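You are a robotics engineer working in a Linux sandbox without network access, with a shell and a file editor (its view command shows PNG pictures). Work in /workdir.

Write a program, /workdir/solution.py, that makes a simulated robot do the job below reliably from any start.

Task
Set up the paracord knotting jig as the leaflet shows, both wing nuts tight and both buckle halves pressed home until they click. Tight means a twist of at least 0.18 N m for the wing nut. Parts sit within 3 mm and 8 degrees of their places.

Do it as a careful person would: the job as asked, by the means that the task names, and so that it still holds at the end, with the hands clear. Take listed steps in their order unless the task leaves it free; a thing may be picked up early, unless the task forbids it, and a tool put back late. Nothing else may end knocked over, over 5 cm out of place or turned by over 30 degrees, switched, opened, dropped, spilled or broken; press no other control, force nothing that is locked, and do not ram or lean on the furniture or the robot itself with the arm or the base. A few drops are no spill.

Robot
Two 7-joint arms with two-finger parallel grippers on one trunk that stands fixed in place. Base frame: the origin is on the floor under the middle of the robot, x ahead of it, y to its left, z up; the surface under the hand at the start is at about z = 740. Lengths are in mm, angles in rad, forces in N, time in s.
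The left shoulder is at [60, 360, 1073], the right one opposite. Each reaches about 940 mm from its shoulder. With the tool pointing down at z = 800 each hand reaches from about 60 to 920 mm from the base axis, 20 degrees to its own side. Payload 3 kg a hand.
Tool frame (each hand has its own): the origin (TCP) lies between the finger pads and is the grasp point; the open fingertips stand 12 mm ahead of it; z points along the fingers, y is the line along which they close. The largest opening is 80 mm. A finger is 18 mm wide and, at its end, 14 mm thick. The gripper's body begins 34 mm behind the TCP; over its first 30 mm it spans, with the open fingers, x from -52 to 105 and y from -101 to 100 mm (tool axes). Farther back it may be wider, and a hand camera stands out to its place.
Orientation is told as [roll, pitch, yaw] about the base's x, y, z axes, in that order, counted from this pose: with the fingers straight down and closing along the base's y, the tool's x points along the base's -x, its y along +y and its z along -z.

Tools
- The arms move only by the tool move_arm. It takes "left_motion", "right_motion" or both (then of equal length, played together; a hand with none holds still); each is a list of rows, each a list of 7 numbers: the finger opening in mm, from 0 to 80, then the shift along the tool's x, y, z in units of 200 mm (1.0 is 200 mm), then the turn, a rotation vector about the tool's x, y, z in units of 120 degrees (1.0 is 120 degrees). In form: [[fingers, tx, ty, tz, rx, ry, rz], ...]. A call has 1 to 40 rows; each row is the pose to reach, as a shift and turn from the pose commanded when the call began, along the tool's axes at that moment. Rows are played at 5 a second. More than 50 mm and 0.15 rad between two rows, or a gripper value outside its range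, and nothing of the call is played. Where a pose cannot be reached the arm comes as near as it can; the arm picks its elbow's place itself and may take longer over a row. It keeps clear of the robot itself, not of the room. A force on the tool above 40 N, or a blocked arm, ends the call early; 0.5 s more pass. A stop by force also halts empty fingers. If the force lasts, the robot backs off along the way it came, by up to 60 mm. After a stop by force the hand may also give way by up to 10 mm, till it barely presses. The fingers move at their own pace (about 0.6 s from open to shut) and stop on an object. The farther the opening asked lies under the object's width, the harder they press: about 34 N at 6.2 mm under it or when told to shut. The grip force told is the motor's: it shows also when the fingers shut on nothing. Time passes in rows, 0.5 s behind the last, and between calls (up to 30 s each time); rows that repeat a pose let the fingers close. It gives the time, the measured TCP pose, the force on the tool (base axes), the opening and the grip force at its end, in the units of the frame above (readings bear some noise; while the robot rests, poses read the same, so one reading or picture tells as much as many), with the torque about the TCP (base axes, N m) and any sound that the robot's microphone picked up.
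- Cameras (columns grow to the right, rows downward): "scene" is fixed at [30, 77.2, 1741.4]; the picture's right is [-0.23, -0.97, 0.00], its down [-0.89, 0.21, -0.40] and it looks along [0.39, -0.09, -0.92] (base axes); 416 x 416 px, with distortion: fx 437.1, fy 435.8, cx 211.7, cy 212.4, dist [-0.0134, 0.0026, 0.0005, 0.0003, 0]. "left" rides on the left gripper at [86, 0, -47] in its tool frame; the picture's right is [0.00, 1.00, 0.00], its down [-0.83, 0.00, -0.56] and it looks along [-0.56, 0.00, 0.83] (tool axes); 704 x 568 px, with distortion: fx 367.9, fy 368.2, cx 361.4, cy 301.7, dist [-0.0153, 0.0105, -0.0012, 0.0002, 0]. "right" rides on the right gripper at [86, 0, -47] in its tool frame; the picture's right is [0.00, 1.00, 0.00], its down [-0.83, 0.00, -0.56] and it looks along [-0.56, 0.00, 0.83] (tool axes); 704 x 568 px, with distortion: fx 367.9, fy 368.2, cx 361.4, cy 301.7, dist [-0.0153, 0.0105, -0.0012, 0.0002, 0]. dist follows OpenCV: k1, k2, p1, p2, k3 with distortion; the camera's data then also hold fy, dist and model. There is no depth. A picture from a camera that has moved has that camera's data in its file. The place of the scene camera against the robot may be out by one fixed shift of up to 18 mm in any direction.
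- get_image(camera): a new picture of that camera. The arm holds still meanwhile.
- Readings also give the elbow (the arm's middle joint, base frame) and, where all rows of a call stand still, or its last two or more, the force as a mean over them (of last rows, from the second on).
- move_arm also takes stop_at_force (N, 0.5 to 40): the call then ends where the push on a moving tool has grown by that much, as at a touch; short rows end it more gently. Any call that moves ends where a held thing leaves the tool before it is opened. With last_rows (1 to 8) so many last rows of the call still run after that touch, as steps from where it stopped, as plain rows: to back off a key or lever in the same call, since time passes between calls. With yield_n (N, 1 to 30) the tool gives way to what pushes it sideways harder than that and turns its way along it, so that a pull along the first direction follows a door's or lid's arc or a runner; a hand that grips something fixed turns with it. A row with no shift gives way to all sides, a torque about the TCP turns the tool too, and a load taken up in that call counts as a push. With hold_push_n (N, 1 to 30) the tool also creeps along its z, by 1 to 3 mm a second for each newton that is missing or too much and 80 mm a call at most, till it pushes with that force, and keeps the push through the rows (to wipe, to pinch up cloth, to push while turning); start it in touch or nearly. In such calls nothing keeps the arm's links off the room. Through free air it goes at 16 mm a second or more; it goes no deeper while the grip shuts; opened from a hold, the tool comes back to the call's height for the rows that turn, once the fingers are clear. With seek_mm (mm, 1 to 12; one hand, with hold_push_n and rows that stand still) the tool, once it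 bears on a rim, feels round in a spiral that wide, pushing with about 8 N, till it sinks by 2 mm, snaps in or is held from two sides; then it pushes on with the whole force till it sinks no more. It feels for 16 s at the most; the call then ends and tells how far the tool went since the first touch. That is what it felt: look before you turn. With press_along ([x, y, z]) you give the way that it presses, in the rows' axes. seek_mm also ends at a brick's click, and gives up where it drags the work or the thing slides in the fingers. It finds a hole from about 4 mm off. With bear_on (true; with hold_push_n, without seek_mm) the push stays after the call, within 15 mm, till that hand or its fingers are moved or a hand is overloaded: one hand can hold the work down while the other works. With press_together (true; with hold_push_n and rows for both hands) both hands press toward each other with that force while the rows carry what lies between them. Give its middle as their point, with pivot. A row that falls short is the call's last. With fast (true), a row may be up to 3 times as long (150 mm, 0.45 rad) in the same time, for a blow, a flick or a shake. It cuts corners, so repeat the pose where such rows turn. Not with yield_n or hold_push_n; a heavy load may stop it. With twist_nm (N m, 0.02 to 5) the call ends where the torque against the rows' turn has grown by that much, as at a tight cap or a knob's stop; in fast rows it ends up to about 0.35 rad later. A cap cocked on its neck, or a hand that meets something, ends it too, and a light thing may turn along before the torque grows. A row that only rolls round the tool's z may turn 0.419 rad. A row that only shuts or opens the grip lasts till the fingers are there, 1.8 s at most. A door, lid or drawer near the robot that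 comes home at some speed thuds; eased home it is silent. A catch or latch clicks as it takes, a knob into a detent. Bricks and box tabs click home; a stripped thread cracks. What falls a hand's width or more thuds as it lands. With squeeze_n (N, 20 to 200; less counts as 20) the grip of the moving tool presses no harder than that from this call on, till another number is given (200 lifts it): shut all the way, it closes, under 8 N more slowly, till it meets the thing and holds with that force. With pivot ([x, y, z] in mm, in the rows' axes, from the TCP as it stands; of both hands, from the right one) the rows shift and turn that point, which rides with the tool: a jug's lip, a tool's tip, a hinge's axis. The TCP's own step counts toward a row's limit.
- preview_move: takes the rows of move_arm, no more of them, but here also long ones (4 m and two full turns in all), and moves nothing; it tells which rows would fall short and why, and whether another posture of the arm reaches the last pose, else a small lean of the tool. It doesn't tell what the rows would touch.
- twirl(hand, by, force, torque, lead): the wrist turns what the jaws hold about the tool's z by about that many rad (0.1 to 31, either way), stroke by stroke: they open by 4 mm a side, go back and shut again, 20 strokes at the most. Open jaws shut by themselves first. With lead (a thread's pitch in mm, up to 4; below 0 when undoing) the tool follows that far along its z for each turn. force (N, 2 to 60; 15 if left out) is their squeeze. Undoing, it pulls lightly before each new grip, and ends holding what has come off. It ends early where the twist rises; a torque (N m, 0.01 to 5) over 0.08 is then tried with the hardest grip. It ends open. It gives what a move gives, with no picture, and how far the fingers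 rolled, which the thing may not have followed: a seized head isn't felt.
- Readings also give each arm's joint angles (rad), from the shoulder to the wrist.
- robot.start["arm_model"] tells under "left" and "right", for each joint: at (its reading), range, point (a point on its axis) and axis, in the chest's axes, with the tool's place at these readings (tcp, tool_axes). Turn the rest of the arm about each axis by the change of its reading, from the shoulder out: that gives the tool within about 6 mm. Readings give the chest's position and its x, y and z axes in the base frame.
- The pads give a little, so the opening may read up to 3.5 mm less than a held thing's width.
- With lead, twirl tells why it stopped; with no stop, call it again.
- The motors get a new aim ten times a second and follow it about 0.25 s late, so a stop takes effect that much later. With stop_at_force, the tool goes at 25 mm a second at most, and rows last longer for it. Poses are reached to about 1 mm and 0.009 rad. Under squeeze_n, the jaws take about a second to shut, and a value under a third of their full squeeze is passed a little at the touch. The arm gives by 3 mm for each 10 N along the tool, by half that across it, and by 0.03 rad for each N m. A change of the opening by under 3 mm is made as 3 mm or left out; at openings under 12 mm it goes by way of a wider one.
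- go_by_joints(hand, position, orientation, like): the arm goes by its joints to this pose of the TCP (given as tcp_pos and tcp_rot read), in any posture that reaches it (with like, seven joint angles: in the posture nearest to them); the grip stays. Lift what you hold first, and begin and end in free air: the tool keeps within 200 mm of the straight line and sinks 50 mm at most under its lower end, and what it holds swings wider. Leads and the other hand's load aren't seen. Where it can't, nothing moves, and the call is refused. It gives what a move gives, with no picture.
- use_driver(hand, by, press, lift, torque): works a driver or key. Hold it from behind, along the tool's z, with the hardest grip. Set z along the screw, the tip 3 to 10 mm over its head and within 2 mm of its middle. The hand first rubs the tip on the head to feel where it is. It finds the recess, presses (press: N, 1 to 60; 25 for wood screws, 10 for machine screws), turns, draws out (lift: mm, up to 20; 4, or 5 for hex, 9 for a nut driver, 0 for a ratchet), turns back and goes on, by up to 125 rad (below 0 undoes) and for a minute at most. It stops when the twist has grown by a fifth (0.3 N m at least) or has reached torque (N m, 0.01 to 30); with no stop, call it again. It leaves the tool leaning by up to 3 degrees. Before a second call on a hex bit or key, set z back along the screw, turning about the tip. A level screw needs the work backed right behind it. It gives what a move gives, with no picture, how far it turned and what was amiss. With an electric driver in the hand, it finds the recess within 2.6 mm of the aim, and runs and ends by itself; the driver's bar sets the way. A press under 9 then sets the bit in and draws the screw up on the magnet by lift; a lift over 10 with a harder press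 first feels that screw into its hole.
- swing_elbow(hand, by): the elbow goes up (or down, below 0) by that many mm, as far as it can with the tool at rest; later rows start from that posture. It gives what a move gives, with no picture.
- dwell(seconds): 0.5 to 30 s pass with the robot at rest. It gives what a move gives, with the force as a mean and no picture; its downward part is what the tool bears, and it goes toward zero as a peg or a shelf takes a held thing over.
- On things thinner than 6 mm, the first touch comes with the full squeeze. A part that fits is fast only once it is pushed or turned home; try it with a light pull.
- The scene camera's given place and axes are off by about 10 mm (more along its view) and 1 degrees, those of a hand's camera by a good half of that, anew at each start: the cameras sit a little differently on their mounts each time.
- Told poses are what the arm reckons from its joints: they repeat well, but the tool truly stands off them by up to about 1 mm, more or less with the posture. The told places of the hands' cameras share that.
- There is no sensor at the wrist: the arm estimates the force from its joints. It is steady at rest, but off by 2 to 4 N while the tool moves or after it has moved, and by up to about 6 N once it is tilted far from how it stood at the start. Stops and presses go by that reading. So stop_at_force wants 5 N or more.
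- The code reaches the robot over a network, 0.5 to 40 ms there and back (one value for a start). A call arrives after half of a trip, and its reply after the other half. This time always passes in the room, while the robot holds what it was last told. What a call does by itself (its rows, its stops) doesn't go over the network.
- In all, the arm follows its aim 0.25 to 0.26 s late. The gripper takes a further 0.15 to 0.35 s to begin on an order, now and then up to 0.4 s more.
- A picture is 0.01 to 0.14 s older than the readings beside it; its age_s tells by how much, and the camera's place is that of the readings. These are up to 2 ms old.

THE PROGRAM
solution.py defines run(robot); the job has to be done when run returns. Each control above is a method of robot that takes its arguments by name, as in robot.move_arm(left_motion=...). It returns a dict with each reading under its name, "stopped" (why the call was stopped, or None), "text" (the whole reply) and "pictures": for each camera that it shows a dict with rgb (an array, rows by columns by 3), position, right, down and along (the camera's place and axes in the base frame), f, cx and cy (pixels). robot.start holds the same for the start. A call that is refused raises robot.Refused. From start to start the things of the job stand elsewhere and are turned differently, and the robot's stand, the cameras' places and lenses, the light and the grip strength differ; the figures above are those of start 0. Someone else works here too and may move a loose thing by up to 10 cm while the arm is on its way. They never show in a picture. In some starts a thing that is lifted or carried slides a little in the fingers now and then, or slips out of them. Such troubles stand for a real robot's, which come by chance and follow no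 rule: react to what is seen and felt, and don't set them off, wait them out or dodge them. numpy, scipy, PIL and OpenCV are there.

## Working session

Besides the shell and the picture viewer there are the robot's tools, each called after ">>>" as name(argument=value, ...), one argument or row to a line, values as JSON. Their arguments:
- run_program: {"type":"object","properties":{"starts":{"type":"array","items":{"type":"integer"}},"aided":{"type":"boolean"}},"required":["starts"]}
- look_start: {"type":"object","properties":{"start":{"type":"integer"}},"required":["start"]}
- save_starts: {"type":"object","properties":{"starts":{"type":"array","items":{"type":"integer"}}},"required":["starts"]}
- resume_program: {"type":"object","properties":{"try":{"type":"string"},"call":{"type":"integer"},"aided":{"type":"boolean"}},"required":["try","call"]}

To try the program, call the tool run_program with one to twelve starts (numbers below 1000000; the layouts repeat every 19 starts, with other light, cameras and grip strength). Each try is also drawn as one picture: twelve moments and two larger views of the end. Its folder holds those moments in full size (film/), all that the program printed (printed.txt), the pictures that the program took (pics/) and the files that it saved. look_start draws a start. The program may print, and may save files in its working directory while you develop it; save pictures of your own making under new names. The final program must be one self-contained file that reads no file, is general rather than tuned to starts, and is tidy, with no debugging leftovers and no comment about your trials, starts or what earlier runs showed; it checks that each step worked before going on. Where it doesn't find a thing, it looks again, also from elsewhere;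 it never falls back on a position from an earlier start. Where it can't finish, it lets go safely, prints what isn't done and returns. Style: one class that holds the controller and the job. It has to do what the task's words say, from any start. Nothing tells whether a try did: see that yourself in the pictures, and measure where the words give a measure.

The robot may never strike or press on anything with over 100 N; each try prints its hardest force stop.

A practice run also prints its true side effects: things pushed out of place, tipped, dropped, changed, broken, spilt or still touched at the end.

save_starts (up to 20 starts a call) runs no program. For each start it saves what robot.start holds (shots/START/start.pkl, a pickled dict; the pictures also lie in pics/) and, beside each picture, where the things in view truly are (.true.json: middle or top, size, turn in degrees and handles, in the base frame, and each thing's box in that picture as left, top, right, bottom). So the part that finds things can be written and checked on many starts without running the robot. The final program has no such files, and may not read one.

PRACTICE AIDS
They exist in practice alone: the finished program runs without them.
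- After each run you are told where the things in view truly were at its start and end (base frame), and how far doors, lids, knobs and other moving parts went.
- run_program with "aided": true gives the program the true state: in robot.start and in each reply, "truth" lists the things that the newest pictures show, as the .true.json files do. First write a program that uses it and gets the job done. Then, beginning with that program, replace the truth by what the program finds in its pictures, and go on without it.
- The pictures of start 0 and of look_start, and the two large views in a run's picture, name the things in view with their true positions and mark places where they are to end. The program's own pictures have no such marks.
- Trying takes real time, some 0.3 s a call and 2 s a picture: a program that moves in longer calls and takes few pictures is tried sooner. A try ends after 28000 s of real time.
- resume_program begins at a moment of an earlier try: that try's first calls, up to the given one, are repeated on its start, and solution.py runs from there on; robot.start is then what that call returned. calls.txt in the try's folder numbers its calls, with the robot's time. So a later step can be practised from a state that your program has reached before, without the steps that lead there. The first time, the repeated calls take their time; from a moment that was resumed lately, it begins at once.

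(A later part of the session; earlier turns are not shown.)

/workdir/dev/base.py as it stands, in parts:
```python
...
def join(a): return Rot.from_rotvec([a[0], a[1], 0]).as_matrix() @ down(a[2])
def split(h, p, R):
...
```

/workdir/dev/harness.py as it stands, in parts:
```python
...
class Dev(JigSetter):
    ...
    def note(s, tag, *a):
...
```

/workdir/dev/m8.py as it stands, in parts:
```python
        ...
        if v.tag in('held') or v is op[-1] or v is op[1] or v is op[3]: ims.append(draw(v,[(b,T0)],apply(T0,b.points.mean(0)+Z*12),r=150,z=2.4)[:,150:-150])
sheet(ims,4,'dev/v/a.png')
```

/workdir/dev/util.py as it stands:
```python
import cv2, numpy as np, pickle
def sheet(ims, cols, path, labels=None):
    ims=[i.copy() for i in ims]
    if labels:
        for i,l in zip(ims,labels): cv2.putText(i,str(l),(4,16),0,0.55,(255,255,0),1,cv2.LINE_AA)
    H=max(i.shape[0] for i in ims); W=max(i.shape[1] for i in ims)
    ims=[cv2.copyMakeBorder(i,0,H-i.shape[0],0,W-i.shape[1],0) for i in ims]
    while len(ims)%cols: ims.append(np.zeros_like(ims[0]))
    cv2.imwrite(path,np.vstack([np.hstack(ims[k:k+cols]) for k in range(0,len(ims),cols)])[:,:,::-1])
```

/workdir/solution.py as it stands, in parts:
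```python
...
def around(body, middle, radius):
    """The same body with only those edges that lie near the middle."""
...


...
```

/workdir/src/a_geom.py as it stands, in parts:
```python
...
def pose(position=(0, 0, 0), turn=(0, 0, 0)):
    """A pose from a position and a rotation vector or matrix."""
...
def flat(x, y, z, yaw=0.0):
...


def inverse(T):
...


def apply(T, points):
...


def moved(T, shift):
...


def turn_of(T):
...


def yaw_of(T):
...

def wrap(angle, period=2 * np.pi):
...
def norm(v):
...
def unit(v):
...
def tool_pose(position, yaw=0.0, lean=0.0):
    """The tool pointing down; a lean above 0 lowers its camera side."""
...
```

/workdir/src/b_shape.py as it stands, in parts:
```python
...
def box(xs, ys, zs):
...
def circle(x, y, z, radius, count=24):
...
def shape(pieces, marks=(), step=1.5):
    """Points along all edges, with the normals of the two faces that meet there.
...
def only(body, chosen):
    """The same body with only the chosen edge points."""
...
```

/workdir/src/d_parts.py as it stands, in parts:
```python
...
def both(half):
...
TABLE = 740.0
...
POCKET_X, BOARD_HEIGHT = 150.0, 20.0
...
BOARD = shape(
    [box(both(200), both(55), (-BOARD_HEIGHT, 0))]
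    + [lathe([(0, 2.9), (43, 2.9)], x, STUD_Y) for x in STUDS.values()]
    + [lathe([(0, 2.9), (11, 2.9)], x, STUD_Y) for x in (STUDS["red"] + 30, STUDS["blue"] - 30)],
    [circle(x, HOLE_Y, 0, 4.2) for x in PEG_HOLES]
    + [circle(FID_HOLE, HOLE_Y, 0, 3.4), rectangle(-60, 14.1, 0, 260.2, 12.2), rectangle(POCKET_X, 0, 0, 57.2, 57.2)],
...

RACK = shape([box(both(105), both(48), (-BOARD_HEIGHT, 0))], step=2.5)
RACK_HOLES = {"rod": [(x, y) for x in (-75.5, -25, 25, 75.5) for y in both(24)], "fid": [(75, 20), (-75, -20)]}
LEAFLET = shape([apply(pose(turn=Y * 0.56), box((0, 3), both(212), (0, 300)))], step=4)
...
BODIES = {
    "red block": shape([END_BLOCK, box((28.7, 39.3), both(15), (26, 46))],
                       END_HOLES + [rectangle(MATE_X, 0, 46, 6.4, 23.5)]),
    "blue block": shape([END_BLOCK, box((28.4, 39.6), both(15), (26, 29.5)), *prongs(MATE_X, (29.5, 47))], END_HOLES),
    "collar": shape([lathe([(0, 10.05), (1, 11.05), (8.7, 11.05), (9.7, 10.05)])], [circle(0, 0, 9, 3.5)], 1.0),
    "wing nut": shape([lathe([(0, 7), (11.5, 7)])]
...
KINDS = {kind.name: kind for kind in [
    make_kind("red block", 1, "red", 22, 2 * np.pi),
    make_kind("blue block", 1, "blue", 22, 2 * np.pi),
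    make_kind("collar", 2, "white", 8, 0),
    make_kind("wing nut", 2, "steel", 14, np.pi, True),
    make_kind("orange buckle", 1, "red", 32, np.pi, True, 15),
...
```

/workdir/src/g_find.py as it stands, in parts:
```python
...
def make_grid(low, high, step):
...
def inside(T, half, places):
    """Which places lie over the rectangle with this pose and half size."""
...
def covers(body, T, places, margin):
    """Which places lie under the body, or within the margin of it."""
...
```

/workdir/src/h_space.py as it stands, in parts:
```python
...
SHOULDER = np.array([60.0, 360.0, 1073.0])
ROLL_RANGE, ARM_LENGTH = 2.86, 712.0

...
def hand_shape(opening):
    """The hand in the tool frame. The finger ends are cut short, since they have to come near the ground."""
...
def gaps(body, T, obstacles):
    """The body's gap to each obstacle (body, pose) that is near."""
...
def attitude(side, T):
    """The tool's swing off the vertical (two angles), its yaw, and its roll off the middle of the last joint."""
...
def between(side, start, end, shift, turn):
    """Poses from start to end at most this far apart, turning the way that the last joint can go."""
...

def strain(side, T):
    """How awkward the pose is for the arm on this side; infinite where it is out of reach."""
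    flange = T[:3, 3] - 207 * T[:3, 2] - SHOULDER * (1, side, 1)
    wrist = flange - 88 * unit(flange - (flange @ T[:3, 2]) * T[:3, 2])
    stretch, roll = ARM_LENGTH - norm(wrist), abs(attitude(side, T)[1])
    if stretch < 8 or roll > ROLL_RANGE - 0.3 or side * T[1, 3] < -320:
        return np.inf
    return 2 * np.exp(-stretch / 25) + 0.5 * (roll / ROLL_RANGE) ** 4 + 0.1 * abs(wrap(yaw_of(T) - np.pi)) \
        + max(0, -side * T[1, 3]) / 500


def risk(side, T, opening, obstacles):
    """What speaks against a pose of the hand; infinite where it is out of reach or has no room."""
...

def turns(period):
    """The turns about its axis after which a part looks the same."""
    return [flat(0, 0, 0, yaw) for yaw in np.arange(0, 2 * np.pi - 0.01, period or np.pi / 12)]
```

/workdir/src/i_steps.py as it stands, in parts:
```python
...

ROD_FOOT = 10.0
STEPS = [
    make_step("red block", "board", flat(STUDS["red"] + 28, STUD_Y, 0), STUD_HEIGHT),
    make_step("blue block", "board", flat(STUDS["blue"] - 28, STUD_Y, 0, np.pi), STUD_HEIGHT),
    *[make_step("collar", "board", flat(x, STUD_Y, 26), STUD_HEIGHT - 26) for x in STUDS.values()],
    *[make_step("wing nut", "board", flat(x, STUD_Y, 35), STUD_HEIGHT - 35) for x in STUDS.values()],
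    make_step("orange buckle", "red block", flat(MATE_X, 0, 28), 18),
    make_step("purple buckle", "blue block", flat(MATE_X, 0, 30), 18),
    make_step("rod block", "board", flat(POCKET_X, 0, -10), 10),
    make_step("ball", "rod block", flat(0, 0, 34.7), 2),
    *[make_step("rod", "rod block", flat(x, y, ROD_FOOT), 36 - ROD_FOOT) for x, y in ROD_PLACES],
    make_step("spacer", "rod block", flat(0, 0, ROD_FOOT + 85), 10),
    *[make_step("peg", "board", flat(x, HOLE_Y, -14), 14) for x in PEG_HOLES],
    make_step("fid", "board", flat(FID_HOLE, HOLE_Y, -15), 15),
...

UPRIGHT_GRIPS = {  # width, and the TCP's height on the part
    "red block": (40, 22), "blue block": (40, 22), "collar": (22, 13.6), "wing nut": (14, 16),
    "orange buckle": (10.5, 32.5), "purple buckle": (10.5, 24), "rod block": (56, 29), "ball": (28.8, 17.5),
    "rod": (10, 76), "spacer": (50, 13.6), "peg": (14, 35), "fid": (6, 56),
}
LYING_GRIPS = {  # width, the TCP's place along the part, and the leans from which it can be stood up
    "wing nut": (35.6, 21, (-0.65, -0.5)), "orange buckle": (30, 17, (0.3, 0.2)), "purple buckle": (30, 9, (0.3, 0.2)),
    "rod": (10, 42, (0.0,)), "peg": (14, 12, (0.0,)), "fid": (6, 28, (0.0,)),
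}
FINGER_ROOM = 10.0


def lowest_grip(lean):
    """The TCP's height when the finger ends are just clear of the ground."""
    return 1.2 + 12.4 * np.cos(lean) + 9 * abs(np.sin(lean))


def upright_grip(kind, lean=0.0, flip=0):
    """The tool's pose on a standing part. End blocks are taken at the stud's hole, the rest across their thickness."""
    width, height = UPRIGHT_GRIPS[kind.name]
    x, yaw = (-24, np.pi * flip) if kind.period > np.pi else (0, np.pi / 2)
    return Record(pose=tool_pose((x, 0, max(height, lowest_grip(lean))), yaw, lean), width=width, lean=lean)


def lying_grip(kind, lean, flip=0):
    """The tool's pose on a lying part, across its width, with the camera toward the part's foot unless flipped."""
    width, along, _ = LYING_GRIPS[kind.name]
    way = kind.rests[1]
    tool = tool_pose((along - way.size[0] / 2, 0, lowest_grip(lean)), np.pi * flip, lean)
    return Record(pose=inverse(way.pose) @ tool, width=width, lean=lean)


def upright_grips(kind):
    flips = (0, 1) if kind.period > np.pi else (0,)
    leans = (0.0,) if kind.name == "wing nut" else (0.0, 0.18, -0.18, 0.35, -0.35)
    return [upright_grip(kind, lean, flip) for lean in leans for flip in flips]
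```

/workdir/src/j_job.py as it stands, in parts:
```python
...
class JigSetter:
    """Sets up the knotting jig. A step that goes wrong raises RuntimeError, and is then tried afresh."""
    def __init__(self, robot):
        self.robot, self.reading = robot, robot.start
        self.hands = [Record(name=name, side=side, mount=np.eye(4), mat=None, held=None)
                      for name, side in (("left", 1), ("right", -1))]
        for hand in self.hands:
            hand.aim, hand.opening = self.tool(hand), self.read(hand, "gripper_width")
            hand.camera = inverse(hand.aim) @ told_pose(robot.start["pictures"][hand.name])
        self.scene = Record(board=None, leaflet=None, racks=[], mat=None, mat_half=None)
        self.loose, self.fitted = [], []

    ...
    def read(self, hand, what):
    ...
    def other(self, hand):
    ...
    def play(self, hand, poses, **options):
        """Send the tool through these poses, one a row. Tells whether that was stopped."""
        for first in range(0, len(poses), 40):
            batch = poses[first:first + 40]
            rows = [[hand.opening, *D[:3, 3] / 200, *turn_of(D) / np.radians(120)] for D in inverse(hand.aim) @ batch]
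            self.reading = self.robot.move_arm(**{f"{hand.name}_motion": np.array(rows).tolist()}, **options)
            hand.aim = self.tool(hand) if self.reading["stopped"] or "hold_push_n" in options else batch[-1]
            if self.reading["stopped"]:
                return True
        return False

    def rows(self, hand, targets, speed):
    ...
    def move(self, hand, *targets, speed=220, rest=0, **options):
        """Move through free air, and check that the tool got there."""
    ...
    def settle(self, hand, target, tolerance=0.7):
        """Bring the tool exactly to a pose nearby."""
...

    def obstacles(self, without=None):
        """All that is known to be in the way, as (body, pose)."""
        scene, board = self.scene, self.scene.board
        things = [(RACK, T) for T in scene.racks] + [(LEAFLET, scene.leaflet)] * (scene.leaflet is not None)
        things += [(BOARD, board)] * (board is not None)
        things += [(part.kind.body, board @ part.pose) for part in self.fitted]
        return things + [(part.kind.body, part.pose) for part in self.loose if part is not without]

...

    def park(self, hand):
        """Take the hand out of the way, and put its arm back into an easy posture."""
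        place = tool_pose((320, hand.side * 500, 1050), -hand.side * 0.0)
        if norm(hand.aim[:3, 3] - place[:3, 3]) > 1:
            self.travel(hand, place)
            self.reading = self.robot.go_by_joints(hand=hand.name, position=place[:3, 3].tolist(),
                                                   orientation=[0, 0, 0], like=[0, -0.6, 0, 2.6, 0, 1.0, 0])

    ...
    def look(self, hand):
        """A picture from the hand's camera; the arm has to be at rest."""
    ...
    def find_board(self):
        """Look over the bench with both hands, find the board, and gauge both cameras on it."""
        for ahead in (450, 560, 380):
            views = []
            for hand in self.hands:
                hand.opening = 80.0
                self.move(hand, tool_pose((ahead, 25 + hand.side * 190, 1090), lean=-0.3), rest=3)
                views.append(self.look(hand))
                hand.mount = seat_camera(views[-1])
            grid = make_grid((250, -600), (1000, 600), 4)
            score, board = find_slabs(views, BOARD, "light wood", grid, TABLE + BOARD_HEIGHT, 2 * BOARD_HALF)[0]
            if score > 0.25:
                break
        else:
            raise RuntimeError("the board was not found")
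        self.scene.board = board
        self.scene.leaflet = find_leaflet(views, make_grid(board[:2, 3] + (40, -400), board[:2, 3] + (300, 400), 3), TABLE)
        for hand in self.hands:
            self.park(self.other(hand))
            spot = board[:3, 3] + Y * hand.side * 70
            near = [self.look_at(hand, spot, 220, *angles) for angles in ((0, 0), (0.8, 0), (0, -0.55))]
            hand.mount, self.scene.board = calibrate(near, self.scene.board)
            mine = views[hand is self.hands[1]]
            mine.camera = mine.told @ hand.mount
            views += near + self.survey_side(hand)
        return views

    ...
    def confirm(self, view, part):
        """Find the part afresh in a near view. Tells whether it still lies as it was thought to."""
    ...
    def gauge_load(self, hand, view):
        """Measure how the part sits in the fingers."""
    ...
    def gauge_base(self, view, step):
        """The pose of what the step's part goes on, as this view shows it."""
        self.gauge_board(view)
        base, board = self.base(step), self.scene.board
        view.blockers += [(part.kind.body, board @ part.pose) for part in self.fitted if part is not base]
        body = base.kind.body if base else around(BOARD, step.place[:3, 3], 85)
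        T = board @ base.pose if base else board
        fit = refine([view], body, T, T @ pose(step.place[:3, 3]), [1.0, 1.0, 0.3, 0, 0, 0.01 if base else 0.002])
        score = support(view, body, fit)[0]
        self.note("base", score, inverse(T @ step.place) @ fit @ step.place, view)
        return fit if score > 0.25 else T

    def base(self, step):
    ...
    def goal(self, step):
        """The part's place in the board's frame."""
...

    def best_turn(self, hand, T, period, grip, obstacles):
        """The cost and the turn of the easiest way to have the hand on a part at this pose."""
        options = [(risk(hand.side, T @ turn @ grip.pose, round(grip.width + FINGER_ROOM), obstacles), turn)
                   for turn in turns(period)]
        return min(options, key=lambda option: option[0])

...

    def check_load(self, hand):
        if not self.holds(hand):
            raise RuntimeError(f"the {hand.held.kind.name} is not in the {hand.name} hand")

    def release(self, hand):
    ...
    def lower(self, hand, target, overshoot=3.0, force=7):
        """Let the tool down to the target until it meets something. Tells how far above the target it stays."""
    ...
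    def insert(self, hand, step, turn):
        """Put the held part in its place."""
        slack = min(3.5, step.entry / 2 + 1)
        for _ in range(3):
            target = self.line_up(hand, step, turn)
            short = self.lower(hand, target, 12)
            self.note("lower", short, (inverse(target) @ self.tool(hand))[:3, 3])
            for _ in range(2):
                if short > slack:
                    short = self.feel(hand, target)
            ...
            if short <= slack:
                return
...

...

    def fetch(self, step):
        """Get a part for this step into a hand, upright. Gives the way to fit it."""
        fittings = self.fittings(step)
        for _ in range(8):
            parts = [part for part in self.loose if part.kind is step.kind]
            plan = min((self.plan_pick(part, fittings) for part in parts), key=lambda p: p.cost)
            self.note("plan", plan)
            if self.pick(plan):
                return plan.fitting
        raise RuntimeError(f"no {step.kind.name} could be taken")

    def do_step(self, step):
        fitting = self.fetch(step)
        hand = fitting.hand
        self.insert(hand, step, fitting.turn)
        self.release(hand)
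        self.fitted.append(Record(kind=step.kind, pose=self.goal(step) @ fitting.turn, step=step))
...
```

```bash
cd /workdir && export OMP_NUM_THREADS=1 OPENBLAS_NUM_THREADS=1 && python - <<'E'
def sub(f,a,b):
    s=open(f).read(); assert s.count(a)==1,(f,a,s.count(a)); open(f,'w').write(s.replace(a,b))
f='src/h_space.py'
s=open(f).read(); a=s.index('def strain('); b=s.index('def turns(')
s=s[:a]+'''def stretch(side, T):
    """The distance from the shoulder to the wrist."""
    flange = T[:3, 3] - 207 * T[:3, 2] - SHOULDER * (1, side, 1)
    return norm(flange - 88 * unit(flange - (flange @ T[:3, 2]) * T[:3, 2]))


def off_shoulder(side, T):
    """The pose, moved outward where the arm would have to fold too far."""
    while stretch(side, T) < ARM_FOLDED + 25:
        T = moved(T, 10 * unit((T[:3, 3] - SHOULDER * (1, side, 1)) * (1, 1, 0)))
    return T


def strain(side, T):
    """How awkward the pose is for the arm on this side; infinite where it is out of reach."""
    length, roll, across = stretch(side, T), abs(attitude(side, T)[1]), max(0, -side * T[1, 3])
    if not ARM_FOLDED < length < ARM_STRAIGHT or roll > ROLL_RANGE or across > 340:
        return np.inf
    return 1.5 * np.exp((length - ARM_STRAIGHT) / 25) + 1.5 * np.exp((ARM_FOLDED - length) / 12) \\
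        + 0.5 * (roll / ROLL_RANGE) ** 4 + 0.1 * abs(wrap(yaw_of(T) - np.pi)) + across / 500 + (across / 300) ** 4


'''+s[b:]
s=s.replace('ROLL_RANGE, ARM_LENGTH = 2.86, 712.0','ROLL_RANGE, ARM_FOLDED, ARM_STRAIGHT = 2.56, 210.0, 704.0')
open(f,'w').write(s)
sub('src/d_parts.py','RACK = shape(','BENCH = shape([box(both(2000), both(2000), (-40, 0))], step=4000)\nRACK = shape(')
f='src/i_steps.py'
s=open(f).read(); a=s.index('UPRIGHT_GRIPS =')
s=s[:a].replace('ROD_FOOT = 10.0','ROD_FOOT = 16.0').replace('flat(POCKET_X, 0, -10), 10','flat(POCKET_X, 0, -14), 14').replace('ROD_FOOT + 85), 10','ROD_FOOT + 82.7), 12').replace('HOLE_Y, -14), 14','HOLE_Y, -14.6), 14')+'''UPRIGHT_GRIPS = {  # width, and the TCP's height on the part
    "red block": (40, 22), "blue block": (40, 22), "collar": (22, 13.6), "wing nut": (14, 16),
    "orange buckle": (10.5, 32.5), "purple buckle": (10.5, 24), "rod block": (56, 29), "ball": (28.5, 17.5),
    "rod": (10, 76), "spacer": (50, 13.6), "peg": (13.7, 27), "fid": (5.8, 56),
}
LYING_GRIPS = {  # width, the TCP's place along the part, and the least height for a second hand's TCP beside it
    "wing nut": (35.6, 21, 0), "orange buckle": (30, 17, 32.5), "purple buckle": (30, 9, 24),
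    "rod": (10, 42, 76), "peg": (7.7, 4, 33), "fid": (5.8, 24, 56),
}
FINGER_ROOM, HOVER = 10.0, 70.0


def lowest_grip(lean):
    """The TCP's height when the finger ends are just clear of the ground."""
    return 1.2 + 12.4 * np.cos(lean) + 9 * abs(np.sin(lean))


def upright_grip(kind, lean, flip, least):
    """The tool's pose on a standing part. End blocks are taken at the stud's hole, the rest across their thickness."""
    width, height = UPRIGHT_GRIPS[kind.name]
    x, yaw = (-24, np.pi * flip) if kind.period > np.pi else (0, np.pi / 2)
    return Record(pose=tool_pose((x, 0, max(height, least)), yaw, lean), width=width, lean=lean, flip=flip)


def lying_grip(kind, lean, flip=0):
    """The tool's pose on a lying part, across its width, with the camera toward the part's foot unless flipped."""
    width, along, _ = LYING_GRIPS[kind.name]
    tool = tool_pose((along - kind.lying.size[0] / 2, 0, lowest_grip(lean)), np.pi * flip, lean)
    return Record(pose=inverse(kind.lying.pose) @ tool, width=width, lean=lean, flip=flip)


def all_grips(kind, way):
    """The grips by which a part that rests this way can be carried."""
    leans = (0.0, 0.18, -0.18, 0.35, -0.35, 0.52, -0.52)
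    if not way.upright:
        return [lying_grip(kind, lean, flip) for lean in leans for flip in (0, 1)]
    return [upright_grip(kind, lean, flip, way.seat + lowest_grip(lean))
            for lean in leans for flip in range(1 + (kind.period > np.pi))]


def giving_grips(kind):
    """The grips on a lying part that leave its head to the other hand."""
    return [lying_grip(kind, lean) for lean in ((0.3, 0.42, 0.2) if "buckle" in kind.name else (0.0, 0.18))]


def tipping_grips(kind):
    """The grips on a lying nut, each with the tilt that is left when the hand has leant over as far as it can."""
    return [(lying_grip(kind, lean, int(lean > 0)), np.pi / 2 - abs(lean) - (0.88 if lean > 0 else 0.62))
            for lean in (0.35, 0.47, 0.58, -0.62, -0.78)]
'''
open(f,'w').write(s)

f='src/j_job.py'
s=open(f).read()
s=s.replace('self.loose, self.fitted = [], []','self.loose, self.fitted, self.mishaps = [], [], []')
s=s.replace('''            hand.aim = self.tool(hand)
            raise RuntimeError(f"the {hand.name} hand did not get there''','''            hand.aim = self.tool(hand)
            self.mishaps.append((hand.side, targets[-1]))
            raise RuntimeError(f"the {hand.name} hand did not get there''')
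a=s.index('    def obstacles('); b=s.index('    def park(')
s=s[:a]+'''    def obstacles(self):
        """All that is known to be in the way, as (body, pose)."""
        scene, board = self.scene, self.scene.board
        things = [(RACK, T) for T in scene.racks] + [(LEAFLET, scene.leaflet), (BOARD, board), (BENCH, flat(0, 0, TABLE))]
        things += [(part.kind.body, board @ part.pose) for part in self.fitted]
        return things + [(part.kind.body, part.pose) for part in self.loose]

    def bulk(self, hand):
        """The hand and its load, as (body, pose in the tool frame)."""
        if hand.held:
            return [(hand_shape(round(hand.held.width)), np.eye(4)), (hand.held.kind.body, hand.held.pose)]
        return [(hand_shape(round(hand.opening)), np.eye(4))]

    def travel(self, hand, goal, rest=0):
        """Move to the goal by the lowest way on which the hand and its load clear everything."""
        start, idle = hand.aim, self.other(hand)
        obstacles = self.obstacles() + [(body, idle.aim @ at) for body, at in self.bulk(idle)]
        room = lambda T: min(gaps(body, T @ at, obstacles).min() for body, at in self.bulk(hand))
        ends = [(T[:2, 3], room(T) - 1) for T in (start, goal)]
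        wanted = lambda T: min(18, *(tight + 0.1 * norm(T[:2, 3] - place) for place, tight in ends))
        shortest = min(ARM_FOLDED, *(stretch(hand.side, T) - 1 for T in (start, goal)))
        ways = [[start, goal]]
        for back in (0, 80, 160, -80):
            for rise in (0, 30, 60, 100, 150):
                z = max(start[2, 3], goal[2, 3]) + rise
                up, over = (moved(T, Z * (z - T[2, 3])) for T in (start, goal))
                x = max(up[0, 3], over[0, 3]) - back
                aside = [moved(T, X * (x - T[0, 3]) * (back < 0 or x < T[0, 3])) for T in (up, over)]
                ways.append([start, *(off_shoulder(hand.side, T) for T in (up, *aside, over)), goal])
        for way in ways:
            legs = [(a, b) for a, b in zip(way, way[1:]) if not np.allclose(a, b)]
            poses = [T for a, b in legs for T in between(hand.side, a, b, 22, 0.2)]
            if all(stretch(hand.side, T) > shortest for T in poses) and all(room(T) >= wanted(T) for T in poses):
                return self.move(hand, *[b for _, b in legs] or [goal], rest=rest)
        self.mishaps.append((hand.side, goal))
        raise RuntimeError(f"no clear way for the {hand.name} hand")

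'''+s[b:]
s=s.replace('tool_pose((320, hand.side * 500, 1050), -hand.side * 0.0)','tool_pose((320, hand.side * 500, 1050))')
s=s.replace('body = base.kind.body if base else around(BOARD, step.place[:3, 3], 85)','''view.blockers += [(BOARD, board)] * (base is not None)
        body = base.kind.body if base else only(BOARD, norm(BOARD.points - step.place[:3, 3]) < 85)''')
a=s.index('    def best_turn('); b=s.index('    def check_load(')
s=s[:a]+'''    def risk(self, hand, T, opening, obstacles):
        """What speaks against coming down to this pose; infinite where it is out of reach or has no room."""
        cost = max(strain(hand.side, T), strain(hand.side, moved(T, Z * HOVER)))
        if cost == np.inf:
            return cost
        for side, U in self.mishaps:
            cost += 8 * (side == hand.side) * np.exp(-norm((U - T)[:2, 3]) / 40 - norm(turn_of(inverse(U) @ T)) / 0.3)
        room = gaps(hand_shape(round(opening)), T, obstacles)
        return cost + 4 * np.exp(-room / 4).sum() if room.min() > 1.5 else np.inf

    def hold(self, hand, T, period, grip, obstacles):
        """The easiest way to have the hand, with this grip, on a part at this pose."""
        cost, turn = min(((self.risk(hand, T @ turn @ grip.pose, grip.width + FINGER_ROOM, obstacles), turn)
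                          for turn in turns(period)), key=lambda option: option[0])
        return Record(cost=cost, hand=hand, grip=grip, turn=turn)

    def screwing(self, hand, T, grip, obstacles):
        """The hand on a nut at this pose, turned to where a half turn of it can begin."""
        middle = attitude(hand.side, T @ grip.pose)[1]
        sweep_ = [flat(0, 0, 0, angle - middle) for angle in np.linspace(np.pi / 2, -np.pi / 2, 9)]
        cost = max(self.risk(hand, T @ turn @ grip.pose, WING_ROOM, obstacles) for turn in sweep_)
        return Record(cost=cost, hand=hand, grip=grip, turn=sweep_[0])

    def fittings(self, step):
        """The ways to hold the step's part at its place, cheapest first."""
        kind, T, obstacles = step.kind, self.scene.board @ self.goal(step), self.obstacles()
        grips = all_grips(kind, kind.standing)
        if kind.name == "wing nut":
            options = [self.screwing(hand, T, grips[0], obstacles) for hand in self.hands]
        else:
            options = [self.hold(hand, T, kind.period, grip, obstacles) for hand in self.hands for grip in grips]
        for option in options:
            option.cost += 6 * abs(option.grip.lean)
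        return sorted((option for option in options if option.cost < np.inf), key=lambda option: option.cost)

    def plan_pick(self, part, fittings, obstacles):
        """The cheapest way to take the part so that it can be fitted: as it stands, handed over, or stood up first."""
        kind, way, best = part.kind, part.way, Record(cost=np.inf)
        obstacles = obstacles + [(kind.body, part.pose)]
        if kind.name == "wing nut" and not way.upright:
            options = [(hand, grip, 4 * tilt, None, tilt) for hand in self.hands for grip, tilt in tipping_grips(kind)]
        elif way.upright:
            options = [(f.hand, upright_grip(kind, f.grip.lean, f.grip.flip, way.seat + lowest_grip(f.grip.lean)),
                        f.cost, f, 0) for f in fittings]
        else:
            options = [(self.other(f.hand), grip, f.cost + 0.5 * rank, f, 0)
                       for f in fittings if f.grip.lean == 0 for rank, grip in enumerate(giving_grips(kind))]
        for hand, grip, cost, fitting, tilt in options:
            if cost < best.cost:
                plan = self.hold(hand, part.pose, way.period, grip, obstacles)
                if cost + plan.cost < best.cost:
                    best = Record(**{**vars(plan), "cost": cost + plan.cost}, part=part, fitting=fitting, tilt=tilt)
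        return best

    def plan_carry(self, part, obstacles):
        """The cheapest way to take the part just to put it down elsewhere."""
        obstacles = obstacles + [(part.kind.body, part.pose)]
        plan = min((self.hold(hand, part.pose, part.way.period, grip, obstacles)
                    for hand in self.hands for grip in all_grips(part.kind, part.way)),
                   key=lambda option: option.cost + 2 * abs(option.grip.lean))
        return Record(**vars(plan), part=part, fitting=None, tilt=0)

    def free_places(self, radius):
        """Points on the mat and on the board with room for a part, the most open and central first."""
        scene = self.scene
        places = make_grid(scene.board[:2, 3] - 400, scene.board[:2, 3] + 400, 20).places.reshape(-1, 2)
        on_board = inside(scene.board @ pose((-51, -22, 0)), np.array([42, 26]) - radius, places)
        free = inside(scene.mat, scene.mat_half - radius - 25, places) & ~covers(BOARD, scene.board, places, radius + 15)
        free &= ~inside(scene.leaflet @ pose((200, 0, 0)), (240 + radius, 250 + radius), places)
        cost = norm(places - (450, 0)) / 100
        for body, T in [(RACK, T) for T in scene.racks] + [(part.kind.body, part.pose) for part in self.loose]:
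            for margin in (15, 40, 70):
                cost += covers(body, T, places, radius + margin) * (99 if margin == 15 else 0.7)
        points = np.column_stack([places, scene.board[2, 3] - BOARD_HEIGHT * ~on_board])
        return [points[i] for i in np.argsort(cost) if (free[i] or on_board[i]) and cost[i] < 99]

    def plan_put(self, hand, kind, way, grip, tilt, fittings):
        """Where to set a part down so that it can be taken again for fitting. It is let go of at this tilt."""
        obstacles, best = self.obstacles(), Record(cost=np.inf)
        let_go = pose(Z * 7 * np.sin(tilt), Y * tilt) @ grip.pose
        yaws = np.arange(12) * np.pi / 6
        for count, point in enumerate(self.free_places(norm(way.size[:2]) / 2)[:90]):
            poses = [flat(*point, yaw) @ way.pose for yaw in yaws]
            costs = [self.risk(hand, T @ let_go, grip.width + FINGER_ROOM, obstacles) for T in poses]
            for cost, T in zip(costs, poses):
                if cost < best.cost - 1:
                    part = Record(kind=kind, way=way, pose=T)
                    cost += self.plan_pick(part, fittings, obstacles).cost if fittings else 0
                    if cost < best.cost:
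                        best = Record(cost=cost, part=part, tool=T @ let_go)
            if best.cost < 6 + count / 3:
                break
        if best.cost == np.inf:
            raise RuntimeError(f"there is no place to put the {kind.name} down")
        return best

    def plan_fetch(self, step):
        """What to pick up next for this step, and where to put it down if it cannot be fitted from that grip."""
        fittings, parts = self.fittings(step), [part for part in self.loose if part.kind is step.kind]
        if not fittings or not parts:
            raise RuntimeError(f"the {step.kind.name} was not found" if fittings else "its place cannot be reached")
        obstacles = self.obstacles()
        without = lambda part: [thing for thing in obstacles if thing[1] is not part.pose]
        plan = min((self.plan_pick(part, fittings, without(part)) for part in parts), key=lambda p: p.cost)
        if plan.cost > fittings[0].cost + 9:
            carries = [self.plan_carry(part, without(part)) for part in parts]
            plan = min([plan, *carries], key=lambda p: p.cost + (fittings[0].cost + 6) * (p is not plan))
        if plan.cost == np.inf:
            raise RuntimeError(f"the {step.kind.name} cannot be reached")
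        if plan.fitting is None:
            way = step.kind.standing if plan.tilt or plan.part.way.upright else plan.part.way
            plan.put = self.plan_put(plan.hand, step.kind, way, plan.grip, plan.tilt, fittings)
        return plan

    # ------------------------------------------------------------ handling

    def pick(self, plan):
        """Take the part, after a last look at it. Tells False if it is not where it was."""
        hand, part, grip = plan.hand, plan.part, plan.grip
        self.park(self.other(hand))
        hand.opening = grip.width + FINGER_ROOM
        self.travel(hand, moved(part.pose @ plan.turn @ grip.pose, Z * HOVER), rest=3)
        if not self.confirm(self.look(hand), part):
            return False
        target = part.pose @ plan.turn @ grip.pose
        self.settle(hand, moved(target, Z * 30))
        if self.play(hand, self.rows(hand, [target], 25), stop_at_force=9) and self.tool(hand)[2, 3] > target[2, 3] + 1.5:
            self.mishaps.append((hand.side, target))
            raise RuntimeError(f"the fingers met something on the way to the {part.kind.name}")
        self.loose = [other for other in self.loose if other is not part]
        self.take(hand, part, part.pose @ plan.turn, grip)
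        self.rise(hand, 22, speed=40)
        self.rise(hand, 30)
        self.check_load(hand)
        return True

    def take(self, hand, part, T, grip):
        """Shut the fingers on the part at this pose."""
        slip = (inverse(self.tool(hand)) @ T @ grip.pose)[:3, 3] * (1, 0, 1)
        self.grip(hand, grip.width - 9)
        hand.held = Record(kind=part.kind, way=part.way, pose=moved(inverse(grip.pose), slip), width=grip.width)
        self.check_load(hand)

    def put_down(self, hand, put):
        self.travel(hand, moved(put.tool, Z * 45))
        self.check_load(hand)
        self.settle(hand, moved(put.tool, Z * 12))
        self.lower(hand, moved(put.tool, Z * 0.5), overshoot=0)
        self.release(hand)
        self.loose.append(put.part)
        self.rise(hand, 60)

    def hand_over(self, giver, taker):
        """Pass a part that was taken lying to the other hand, which takes it by its head."""
        part = giver.held
        grip = upright_grip(part.kind, 0.0, 0, LYING_GRIPS[part.kind.name][2])
        self.travel(giver, tool_pose((max(self.scene.board[0, 3] - 130, 410), 0, 940), taker.side * np.pi / 2, 0.87), rest=3)
        self.check_load(giver)
        self.gauge_load(giver, self.look(giver))
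        T = min((self.tool(giver) @ part.pose @ turn for turn in turns(np.pi)),
                key=lambda T: strain(taker.side, T @ grip.pose))
        taker.opening = grip.width + FINGER_ROOM + 2
        self.travel(taker, T @ grip.pose @ pose(-Z * 70))
        self.settle(taker, T @ grip.pose @ pose(-Z * 25))
        self.move(taker, T @ grip.pose, speed=25, stop_at_force=9)
        self.take(taker, Record(kind=part.kind, way=part.kind.standing), T, grip)
        self.release(giver)
        self.move(giver, giver.aim @ pose(-Z * 80), speed=100)
        self.park(giver)
        self.check_load(taker)

'''+s[b:]
a=s.index('    def fetch('); b=s.index('    def do_step(')
s=s[:a]+'''    def fetch(self, step):
        """Get a part for this step into a hand, upright. Gives the way to fit it."""
        for _ in range(8):
            plan = self.plan_fetch(step)
            self.note("plan", plan)
            if not self.pick(plan):
                continue
            if plan.fitting is None:
                self.put_down(plan.hand, plan.put)
                continue
            if not plan.part.way.upright:
                self.hand_over(plan.hand, plan.fitting.hand)
            return plan.fitting
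        raise RuntimeError(f"no {step.kind.name} could be taken")

'''+s[b:]
s=s.replace('short = self.lower(hand, target, 12)','short = self.lower(hand, target)')
s=s.replace('''        self.scene.board = board
        self.scene.leaflet''','''        self.scene.board = board
        self.scene.leaflet''')
open(f,'w').write(s)
sub('src/i_steps.py','FINGER_ROOM, HOVER = 10.0, 70.0','FINGER_ROOM, WING_ROOM, HOVER = 10.0, 46.0, 70.0')
E
cat > dev/p1.py <<'E'
"""offline planner test"""
exec(open('/workdir/dev/lib.py').read())
def job(i):
    sc,ch=pickle.load(open(f'dev/v/F{i}.pkl','rb'))
    j=JigSetter.__new__(JigSetter); j.scene=sc; j.fitted=[]; j.mishaps=[]
    j.hands=[Record(name=n,side=s,held=None,opening=80,aim=tool_pose((320,s*500,1050))) for n,s in (('left',1),('right',-1))]
    j.loose=[Record(kind=KINDS[n],pose=T,way=KINDS[n].rests[w]) for n,s,T,w in ch]; return j
if __name__=='__main__':
  for i in map(int,sys.argv[1:]):
    j=job(i); t0=time.time(); out=[]
    for st in STEPS:
        o=st.kind.name[:3]+':'
        for _ in range(4):
            try: p=j.plan_fetch(st)
            except RuntimeError as e: o+='FAIL '+str(e); j.loose=[q for q in j.loose if q is not next(r for r in j.loose if r.kind is st.kind)]; p=None; break
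            o+=f"{p.hand.name[0]}{'' if p.grip.lean==0 else '%+.0f'%(p.grip.lean*100)}"+('(%.0f)'%p.cost if p.cost>8 else '')
            j.loose=[q for q in j.loose if q is not p.part]
            if p.fitting is None: j.loose.append(p.put.part); o+='>' if p.tilt else '>>'; o+='B'*bool(p.put.part.pose[2,3]>755)
            else: break
        j.fitted.append(Record(kind=st.kind,pose=j.goal(st)@(p.fitting.turn if p and p.fitting else np.eye(4)))); out.append(o)
    print(i,' '.join(out),round(time.time()-t0),flush=True)
E
(python dev/p1.py 0 1 2 3 4 5 6 7 8 9 > /tmp/a.txt 2>&1 &  python dev/p1.py 10 11 12 13 14 15 16 17 18 > /tmp/b.txt 2>&1; wait); cat /tmp/a.txt /tmp/b.txt
```

```text
0 red:r blu:r col:l col:r win:l+35>l win:FAIL the wing nut cannot be reached ora:r+20 pur:FAIL the purple buckle cannot be reached rod:r+52 bal:r-18 rod:l rod:l rod:l rod:l spa:r peg:l peg:l-18 peg:r peg:l-18 fid:r 28
1 red:l blu:l col:l col:l win:l+35>l win:l>>r+58>r ora:r+18>>r+30 pur:r>>r+30 rod:l bal:r rod:l rod:l rod:l rod:l spa:l peg:l peg:l-18 peg:l peg:l-35(8) fid:r-18 27
2 red:r blu:FAIL there is no place to put the blue block down col:l col:r win:r+58>r+35>l win:r ora:r+35>>r+30 pur:r>>r+30 rod:r bal:r rod:l rod:l rod:l rod:l spa:r peg:l peg:l-18 peg:l peg:l-18 fid:r 28
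3 red:FAIL the red block cannot be reached blu:r col:r col:l win:r+35>l win:FAIL the wing nut cannot be reached ora:r>>l+30 pur:r+30 rod:r bal:r rod:r rod:r rod:r rod:r+18 spa:r peg:l peg:l-18 peg:l peg:r-18 fid:r 25
4 red:l>>r blu:r col:l col:l win:r>>r+58>l win:FAIL the wing nut cannot be reached ora:r+30 pur:l+30 rod:r bal:r rod:l rod:l rod:l rod:l spa:r+18 peg:l peg:l-18 peg:l peg:l-18 fid:r 31
5 red:FAIL the red block cannot be reached blu:r col:l col:r win:l+58>r win:l-35>>r+58>r ora:r+30 pur:r+30 rod:r+18 bal:r rod:l rod:l rod:l rod:l spa:r peg:l peg:l-18 peg:l peg:l-35 fid:r 27
6 red:l-18 blu:l col:l col:l+18 win:r+58>l win:l+35>r ora:r+30 pur:r>>r+30 rod:r bal:r rod:l+18 rod:l+35 rod:l rod:l+18 spa:r peg:l peg:l-18 peg:l peg:FAIL its place cannot be reached fid:r 18
7 red:r blu:l col:r col:r win:l+35>l win:l-62>r ora:FAIL the orange buckle cannot be reached pur:r+30 rod:r bal:r rod:l rod:l rod:l rod:l spa:r peg:l peg:l-18 peg:l peg:l-35 fid:r 28
8 red:l-18 blu:l col:l col:l win:l+35>l win:FAIL the wing nut cannot be reached ora:r+52>>r+30 pur:r+30 rod:l bal:FAIL the ball cannot be reached rod:l rod:l rod:l rod:l spa:r+18 peg:l peg:l-18 peg:l peg:l-18 fid:r 28
9 red:l>>l-18 blu:r>>r col:r col:r win:l-62>l win:r>>l+58>r ora:r-18>>r+30 pur:l+20 rod:l bal:l rod:l rod:l rod:l rod:l spa:r peg:l peg:l-18 peg:r peg:FAIL there is no place to put the peg down fid:r 39
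10 red:l blu:r>>l col:l col:r win:r+35>l win:l-62(8)>r ora:r+52>>r+30 pur:r+30 rod:r bal:r rod:l rod:l rod:l rod:l spa:r peg:l peg:l-18 peg:l peg:l-18 fid:r 27
11 red:r blu:r col:l col:r win:r+58>l win:l-18>>l+58>r ora:r-35>>r+30 pur:r+30 rod:r bal:r rod:l rod:l rod:l rod:l spa:r peg:l peg:l-18 peg:l peg:l-18 fid:r 34
12 red:FAIL there is no place to put the red block down blu:r>>l col:r col:l win:r+35>l win:l+35>r ora:r+30 pur:r+30 rod:r bal:r rod:r rod:r+18 rod:l rod:r+18 spa:r peg:l peg:l-18 peg:l peg:l-18 fid:r 28
13 red:r blu:r>>r col:l col:r win:l-52>>l+58>l win:FAIL the wing nut cannot be reached ora:r+30 pur:r+30 rod:r bal:l rod:l rod:l rod:l rod:l spa:r peg:l peg:l-18 peg:r peg:l-35 fid:r 32
14 red:FAIL there is no place to put the red block down blu:r col:r col:l win:l+35>r win:l-18>>l+58>l ora:l+30 pur:l+30 rod:l bal:l rod:l rod:l rod:l rod:l spa:l peg:l+18 peg:l+35 peg:l peg:l+18 fid:r 32
15 red:l blu:l col:r col:l win:l+58>Br win:FAIL the wing nut cannot be reached ora:l+30 pur:r+30 rod:l bal:l rod:l rod:l rod:l rod:l spa:l-52(11) peg:l+18 peg:l-18 peg:l-18 peg:l-35 fid:r 31
16 red:FAIL there is no place to put the red block down blu:r col:l col:r win:l+58>l win:FAIL the wing nut cannot be reached ora:FAIL the orange buckle cannot be reached pur:l+30 rod:r bal:r rod:l+18 rod:l+35 rod:l rod:l+18 spa:r peg:l peg:l-18 peg:l peg:FAIL its place cannot be reached fid:r 23
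17 red:r blu:l col:l col:r win:FAIL the wing nut cannot be reached win:FAIL the wing nut cannot be reached ora:FAIL the orange buckle cannot be reached pur:r+30 rod:r bal:r rod:l rod:l rod:l rod:l spa:r peg:l peg:l-18 peg:l-18 peg:l-35 fid:r 32
18 red:l-18 blu:r>>r col:l col:l win:l+58>r win:l+47>l ora:l+35>>r+30 pur:r+18>>r+30 rod:r bal:r rod:l rod:l rod:l rod:l spa:r peg:l-18 peg:l-18 peg:l-35 peg:FAIL there is no place to put the peg down fid:r 37
```

```bash
cd /workdir && export OMP_NUM_THREADS=1 OPENBLAS_NUM_THREADS=1 && cat > dev/p2.py <<'E'
exec(open('/workdir/dev/p1.py').read().rsplit("\nif __name__",1)[0])
def nm(b): return next((k for k,v in {**BODIES,'BOARD':BOARD,'RACK':RACK,'LEAF':LEAFLET,'BENCH':BENCH}.items() if v is b))
def why(j,h,T,op):
    s=max(strain(h.side,T),strain(h.side,moved(T,Z*70)))
    if s==np.inf: return 'reach(%d,%d,r%.1f)'%(stretch(h.side,T),stretch(h.side,moved(T,Z*70)),attitude(h.side,T)[1])
    g=min((gaps(hand_shape(round(op)),T,[o]).min(),nm(o[0])) for o in j.obstacles())
    return '%s %.1f'%(g[1],g[0])
if __name__=='__main__':
  for a in sys.argv[1:]:
    i,name=a.split(':'); j=job(int(i))
    for p in j.loose:
        if not p.kind.name.startswith(name): continue
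        print(a,p.pose[:3,3].round(),'yaw %.2f'%yaw_of(p.pose@inverse(p.way.pose)))
        for h in j.hands:
            print('   ',h.name[0],' | '.join('%.2f/%d %s'%(g.lean,g.flip,why(j,h,p.pose@g.pose,g.width+10)) for g in all_grips(p.kind,p.way) if abs(g.lean) in (0,.35))) 
E
python dev/p2.py 3:red 5:red 0:wing 0:purple 3:wing 4:wing 7:ora 8:wing 8:ball
```

```text
3:red [499.  47. 741.] yaw -1.20
    l 0.00/0 BOARD -3.2 | 0.00/1 reach(443,432,r-3.0) | 0.35/0 BOARD -2.6 | 0.35/1 reach(503,495,r-3.0) | -0.35/0 BOARD -3.2 | -0.35/1 reach(402,384,r-3.0)
    r 0.00/0 reach(530,520,r-2.8) | 0.00/1 BOARD -3.2 | 0.35/0 reach(562,553,r-2.8) | 0.35/1 BOARD -3.2 | -0.35/0 reach(510,498,r-2.8) | -0.35/1 BOARD -2.6
5:red [298. 175. 740.] yaw -1.70
    l 0.00/0 reach(227,204,r-0.3) | 0.00/1 reach(227,204,r2.8) | 0.35/0 reach(215,185,r-0.3) | 0.35/1 reach(260,243,r2.8) | -0.35/0 peg -0.7 | -0.35/1 reach(215,185,r2.8)
    r 0.00/0 reach(530,521,r2.6) | 0.00/1 peg -4.3 | 0.35/0 reach(600,593,r2.6) | 0.35/1 peg -0.7 | -0.35/0 reach(479,463,r2.6) | -0.35/1 peg -6.3
0:wing [366. -25. 747.] yaw 0.98
    l 0.00/0 reach(413,400,r2.6) | 0.00/1 wing nut 4.6 | 0.35/0 reach(436,424,r2.6) | 0.35/1 rod block 2.1 | -0.35/0 reach(403,388,r2.6) | -0.35/1 wing nut 5.2
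    r 0.00/0 wing nut 4.6 | 0.00/1 wing nut 4.6 | 0.35/0 peg 1.5 | 0.35/1 rod block 2.1 | -0.35/0 rod block 3.9 | -0.35/1 wing nut 5.2
0:wing [467. -69. 747.] yaw -0.40
    l 0.00/0 BOARD -3.5 | 0.00/1 BOARD -3.5 | 0.35/0 BOARD -5.5 | 0.35/1 BOARD -10.3 | -0.35/0 BOARD -10.3 | -0.35/1 BOARD -5.5
    r 0.00/0 BOARD -3.5 | 0.00/1 BOARD -3.5 | 0.35/0 BOARD -5.5 | 0.35/1 BOARD -10.3 | -0.35/0 BOARD -10.3 | -0.35/1 BOARD -5.5
0:purple [ 669. -257.  745.] yaw -1.69
    l 0.00/0 reach(792,785,r-0.1) | 0.00/1 reach(792,785,r3.0) | 0.35/0 reach(756,746,r-0.1) | 0.35/1 reach(839,834,r3.0) | -0.35/0 reach(839,834,r-0.1) | -0.35/1 reach(756,746,r3.0)
    r 0.00/0 reach(538,528,r-2.6) | 0.00/1 fid -11.6 | 0.35/0 reach(561,551,r-2.6) | 0.35/1 fid -13.0 | -0.35/0 reach(527,515,r-2.6) | -0.35/1 LEAF -25.1
3:wing [750. 192. 748.] yaw 3.09
    l 0.00/0 LEAF -17.4 | 0.00/1 LEAF -17.4 | 0.35/0 LEAF -31.8 | 0.35/1 rod -14.4 | -0.35/0 LEAF -1.4 | -0.35/1 LEAF -31.8
    r 0.00/0 reach(787,780,r1.6) | 0.00/1 reach(787,780,r-1.5) | 0.35/0 reach(842,836,r1.6) | 0.35/1 reach(745,735,r-1.5) | -0.35/0 reach(745,735,r1.6) | -0.35/1 reach(842,836,r-1.5)
3:wing [ 489. -266.  748.] yaw -1.12
    l 0.00/0 wing nut 4.6 | 0.00/1 wing nut 4.6 | 0.35/0 wing nut 5.2 | 0.35/1 reach(772,767,r-2.5) | -0.35/0 reach(772,767,r0.6) | -0.35/1 wing nut 5.2
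    r 0.00/0 wing nut 4.6 | 0.00/1 wing nut 4.6 | 0.35/0 wing nut 5.2 | 0.35/1 wing nut 5.2 | -0.35/0 wing nut 5.2 | -0.35/1 wing nut 5.2
4:wing [445. 365. 747.] yaw -2.87
    l 0.00/0 RACK -1.0 | 0.00/1 RACK -1.0 | 0.35/0 rod -2.6 | 0.35/1 RACK -1.3 | -0.35/0 RACK -1.3 | -0.35/1 rod -2.6
    r 0.00/0 reach(727,720,r1.5) | 0.00/1 reach(727,720,r-1.6) | 0.35/0 reach(777,771,r1.5) | 0.35/1 reach(689,678,r-1.6) | -0.35/0 reach(689,678,r1.5) | -0.35/1 reach(777,771,r-1.6)
4:wing [450.  60. 747.] yaw -2.19
    l 0.00/0 collar 3.9 | 0.00/1 collar 3.9 | 0.35/0 peg -0.3 | 0.35/1 rod block -2.9 | -0.35/0 rod block 5.0 | -0.35/1 peg -0.3
    r 0.00/0 collar 3.9 | 0.00/1 collar 3.9 | 0.35/0 peg -0.3 | 0.35/1 rod block -2.9 | -0.35/0 rod block 5.0 | -0.35/1 peg -0.3
7:ora [ 469. -208.  745.] yaw 0.20
    l 0.00/0 fid -22.0 | 0.00/1 fid -22.0 | 0.35/0 RACK -9.5 | 0.35/1 fid -27.1 | -0.35/0 fid -27.1 | -0.35/1 RACK -9.5
    r 0.00/0 fid -22.0 | 0.00/1 fid -22.0 | 0.35/0 RACK -9.5 | 0.35/1 fid -27.1 | -0.35/0 fid -27.1 | -0.35/1 RACK -9.5
8:wing [432. 518. 747.] yaw -2.74
    l 0.00/0 rod -17.7 | 0.00/1 rod -17.7 | 0.35/0 rod -32.0 | 0.35/1 RACK -1.1 | -0.35/0 RACK -1.1 | -0.35/1 rod -32.0
    r 0.00/0 reach(857,851,r1.6) | 0.00/1 reach(857,851,r-1.6) | 0.35/0 reach(910,905,r1.6) | 0.35/1 reach(816,806,r-1.6) | -0.35/0 reach(816,806,r1.6) | -0.35/1 reach(910,905,r-1.6)
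8:wing [291. 191. 747.] yaw 0.37
    l 0.00/0 wing nut 4.6 | 0.00/1 wing nut 4.6 | 0.35/0 reach(219,186,r1.7) | 0.35/1 rod block 2.8 | -0.35/0 rod block 3.9 | -0.35/1 reach(219,186,r-1.4)
    r 0.00/0 wing nut 4.6 | 0.00/1 wing nut 4.6 | 0.35/0 wing nut 5.2 | 0.35/1 rod block 2.8 | -0.35/0 rod block 3.9 | -0.35/1 wing nut 5.2
8:ball [ 487. -109.  740.] yaw 0.00
    l 0.00/0 reach(557,548,r-3.1) | 0.35/0 reach(611,604,r-3.1) | -0.35/0 reach(517,503,r-3.1)
    r 0.00/0 fid -11.5 | 0.35/0 fid -18.8 | -0.35/0 fid -0.4
```

```bash
cd /workdir && export OMP_NUM_THREADS=1 OPENBLAS_NUM_THREADS=1 && cat > dev/p3.py <<'E'
exec(open('/workdir/dev/p2.py').read().rsplit("\nif __name__",1)[0])
COL={'red block':(220,40,40),'blue block':(50,90,230),'collar':(255,255,255),'wing nut':(255,0,255),'orange buckle':(255,140,0),'purple buckle':(150,60,220),'rod block':(120,80,50),'ball':(255,230,0),'rod':(0,255,255),'spacer':(0,0,0),'peg':(200,170,40),'fid':(0,255,0),'BOARD':(190,160,110),'RACK':(90,60,40),'LEAF':(130,130,130)}
def plan_view(j,extra=(),s=0.68,title=''):
    c=j.scene.board[:2,3]; im=np.full((int(600*s),int(960*s),3),(40,85,60),np.uint8)
    px=lambda P:np.column_stack([(480-(P[:,1]-c[1]))*s,(280-(P[:,0]-c[0]))*s]).round().astype(np.int32)
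    for b,T in j.obstacles():
        if b is BENCH: continue
        for pc in b.pieces: cv2.fillConvexPoly(im,cv2.convexHull(px(apply(T,pc))),COL[nm(b)])
    for b,T in extra:
        for pc in b.pieces: cv2.polylines(im,[cv2.convexHull(px(apply(T,pc)))],True,(255,255,255))
    for sd in (1,-1): cv2.circle(im,tuple(px(np.array([[60,360*sd]]))[0]),int(300*s),(255,100,100))
    cv2.putText(im,title,(3,16),0,0.6,(255,255,255)); return im
if __name__=='__main__': sheet([plan_view(job(int(i)),title=i) for i in sys.argv[1:]],3,'dev/v/a.png')
E
python dev/p3.py 0 3 4 5 7 8 13 15 16 17 6 9
```

```text
(no output)
```

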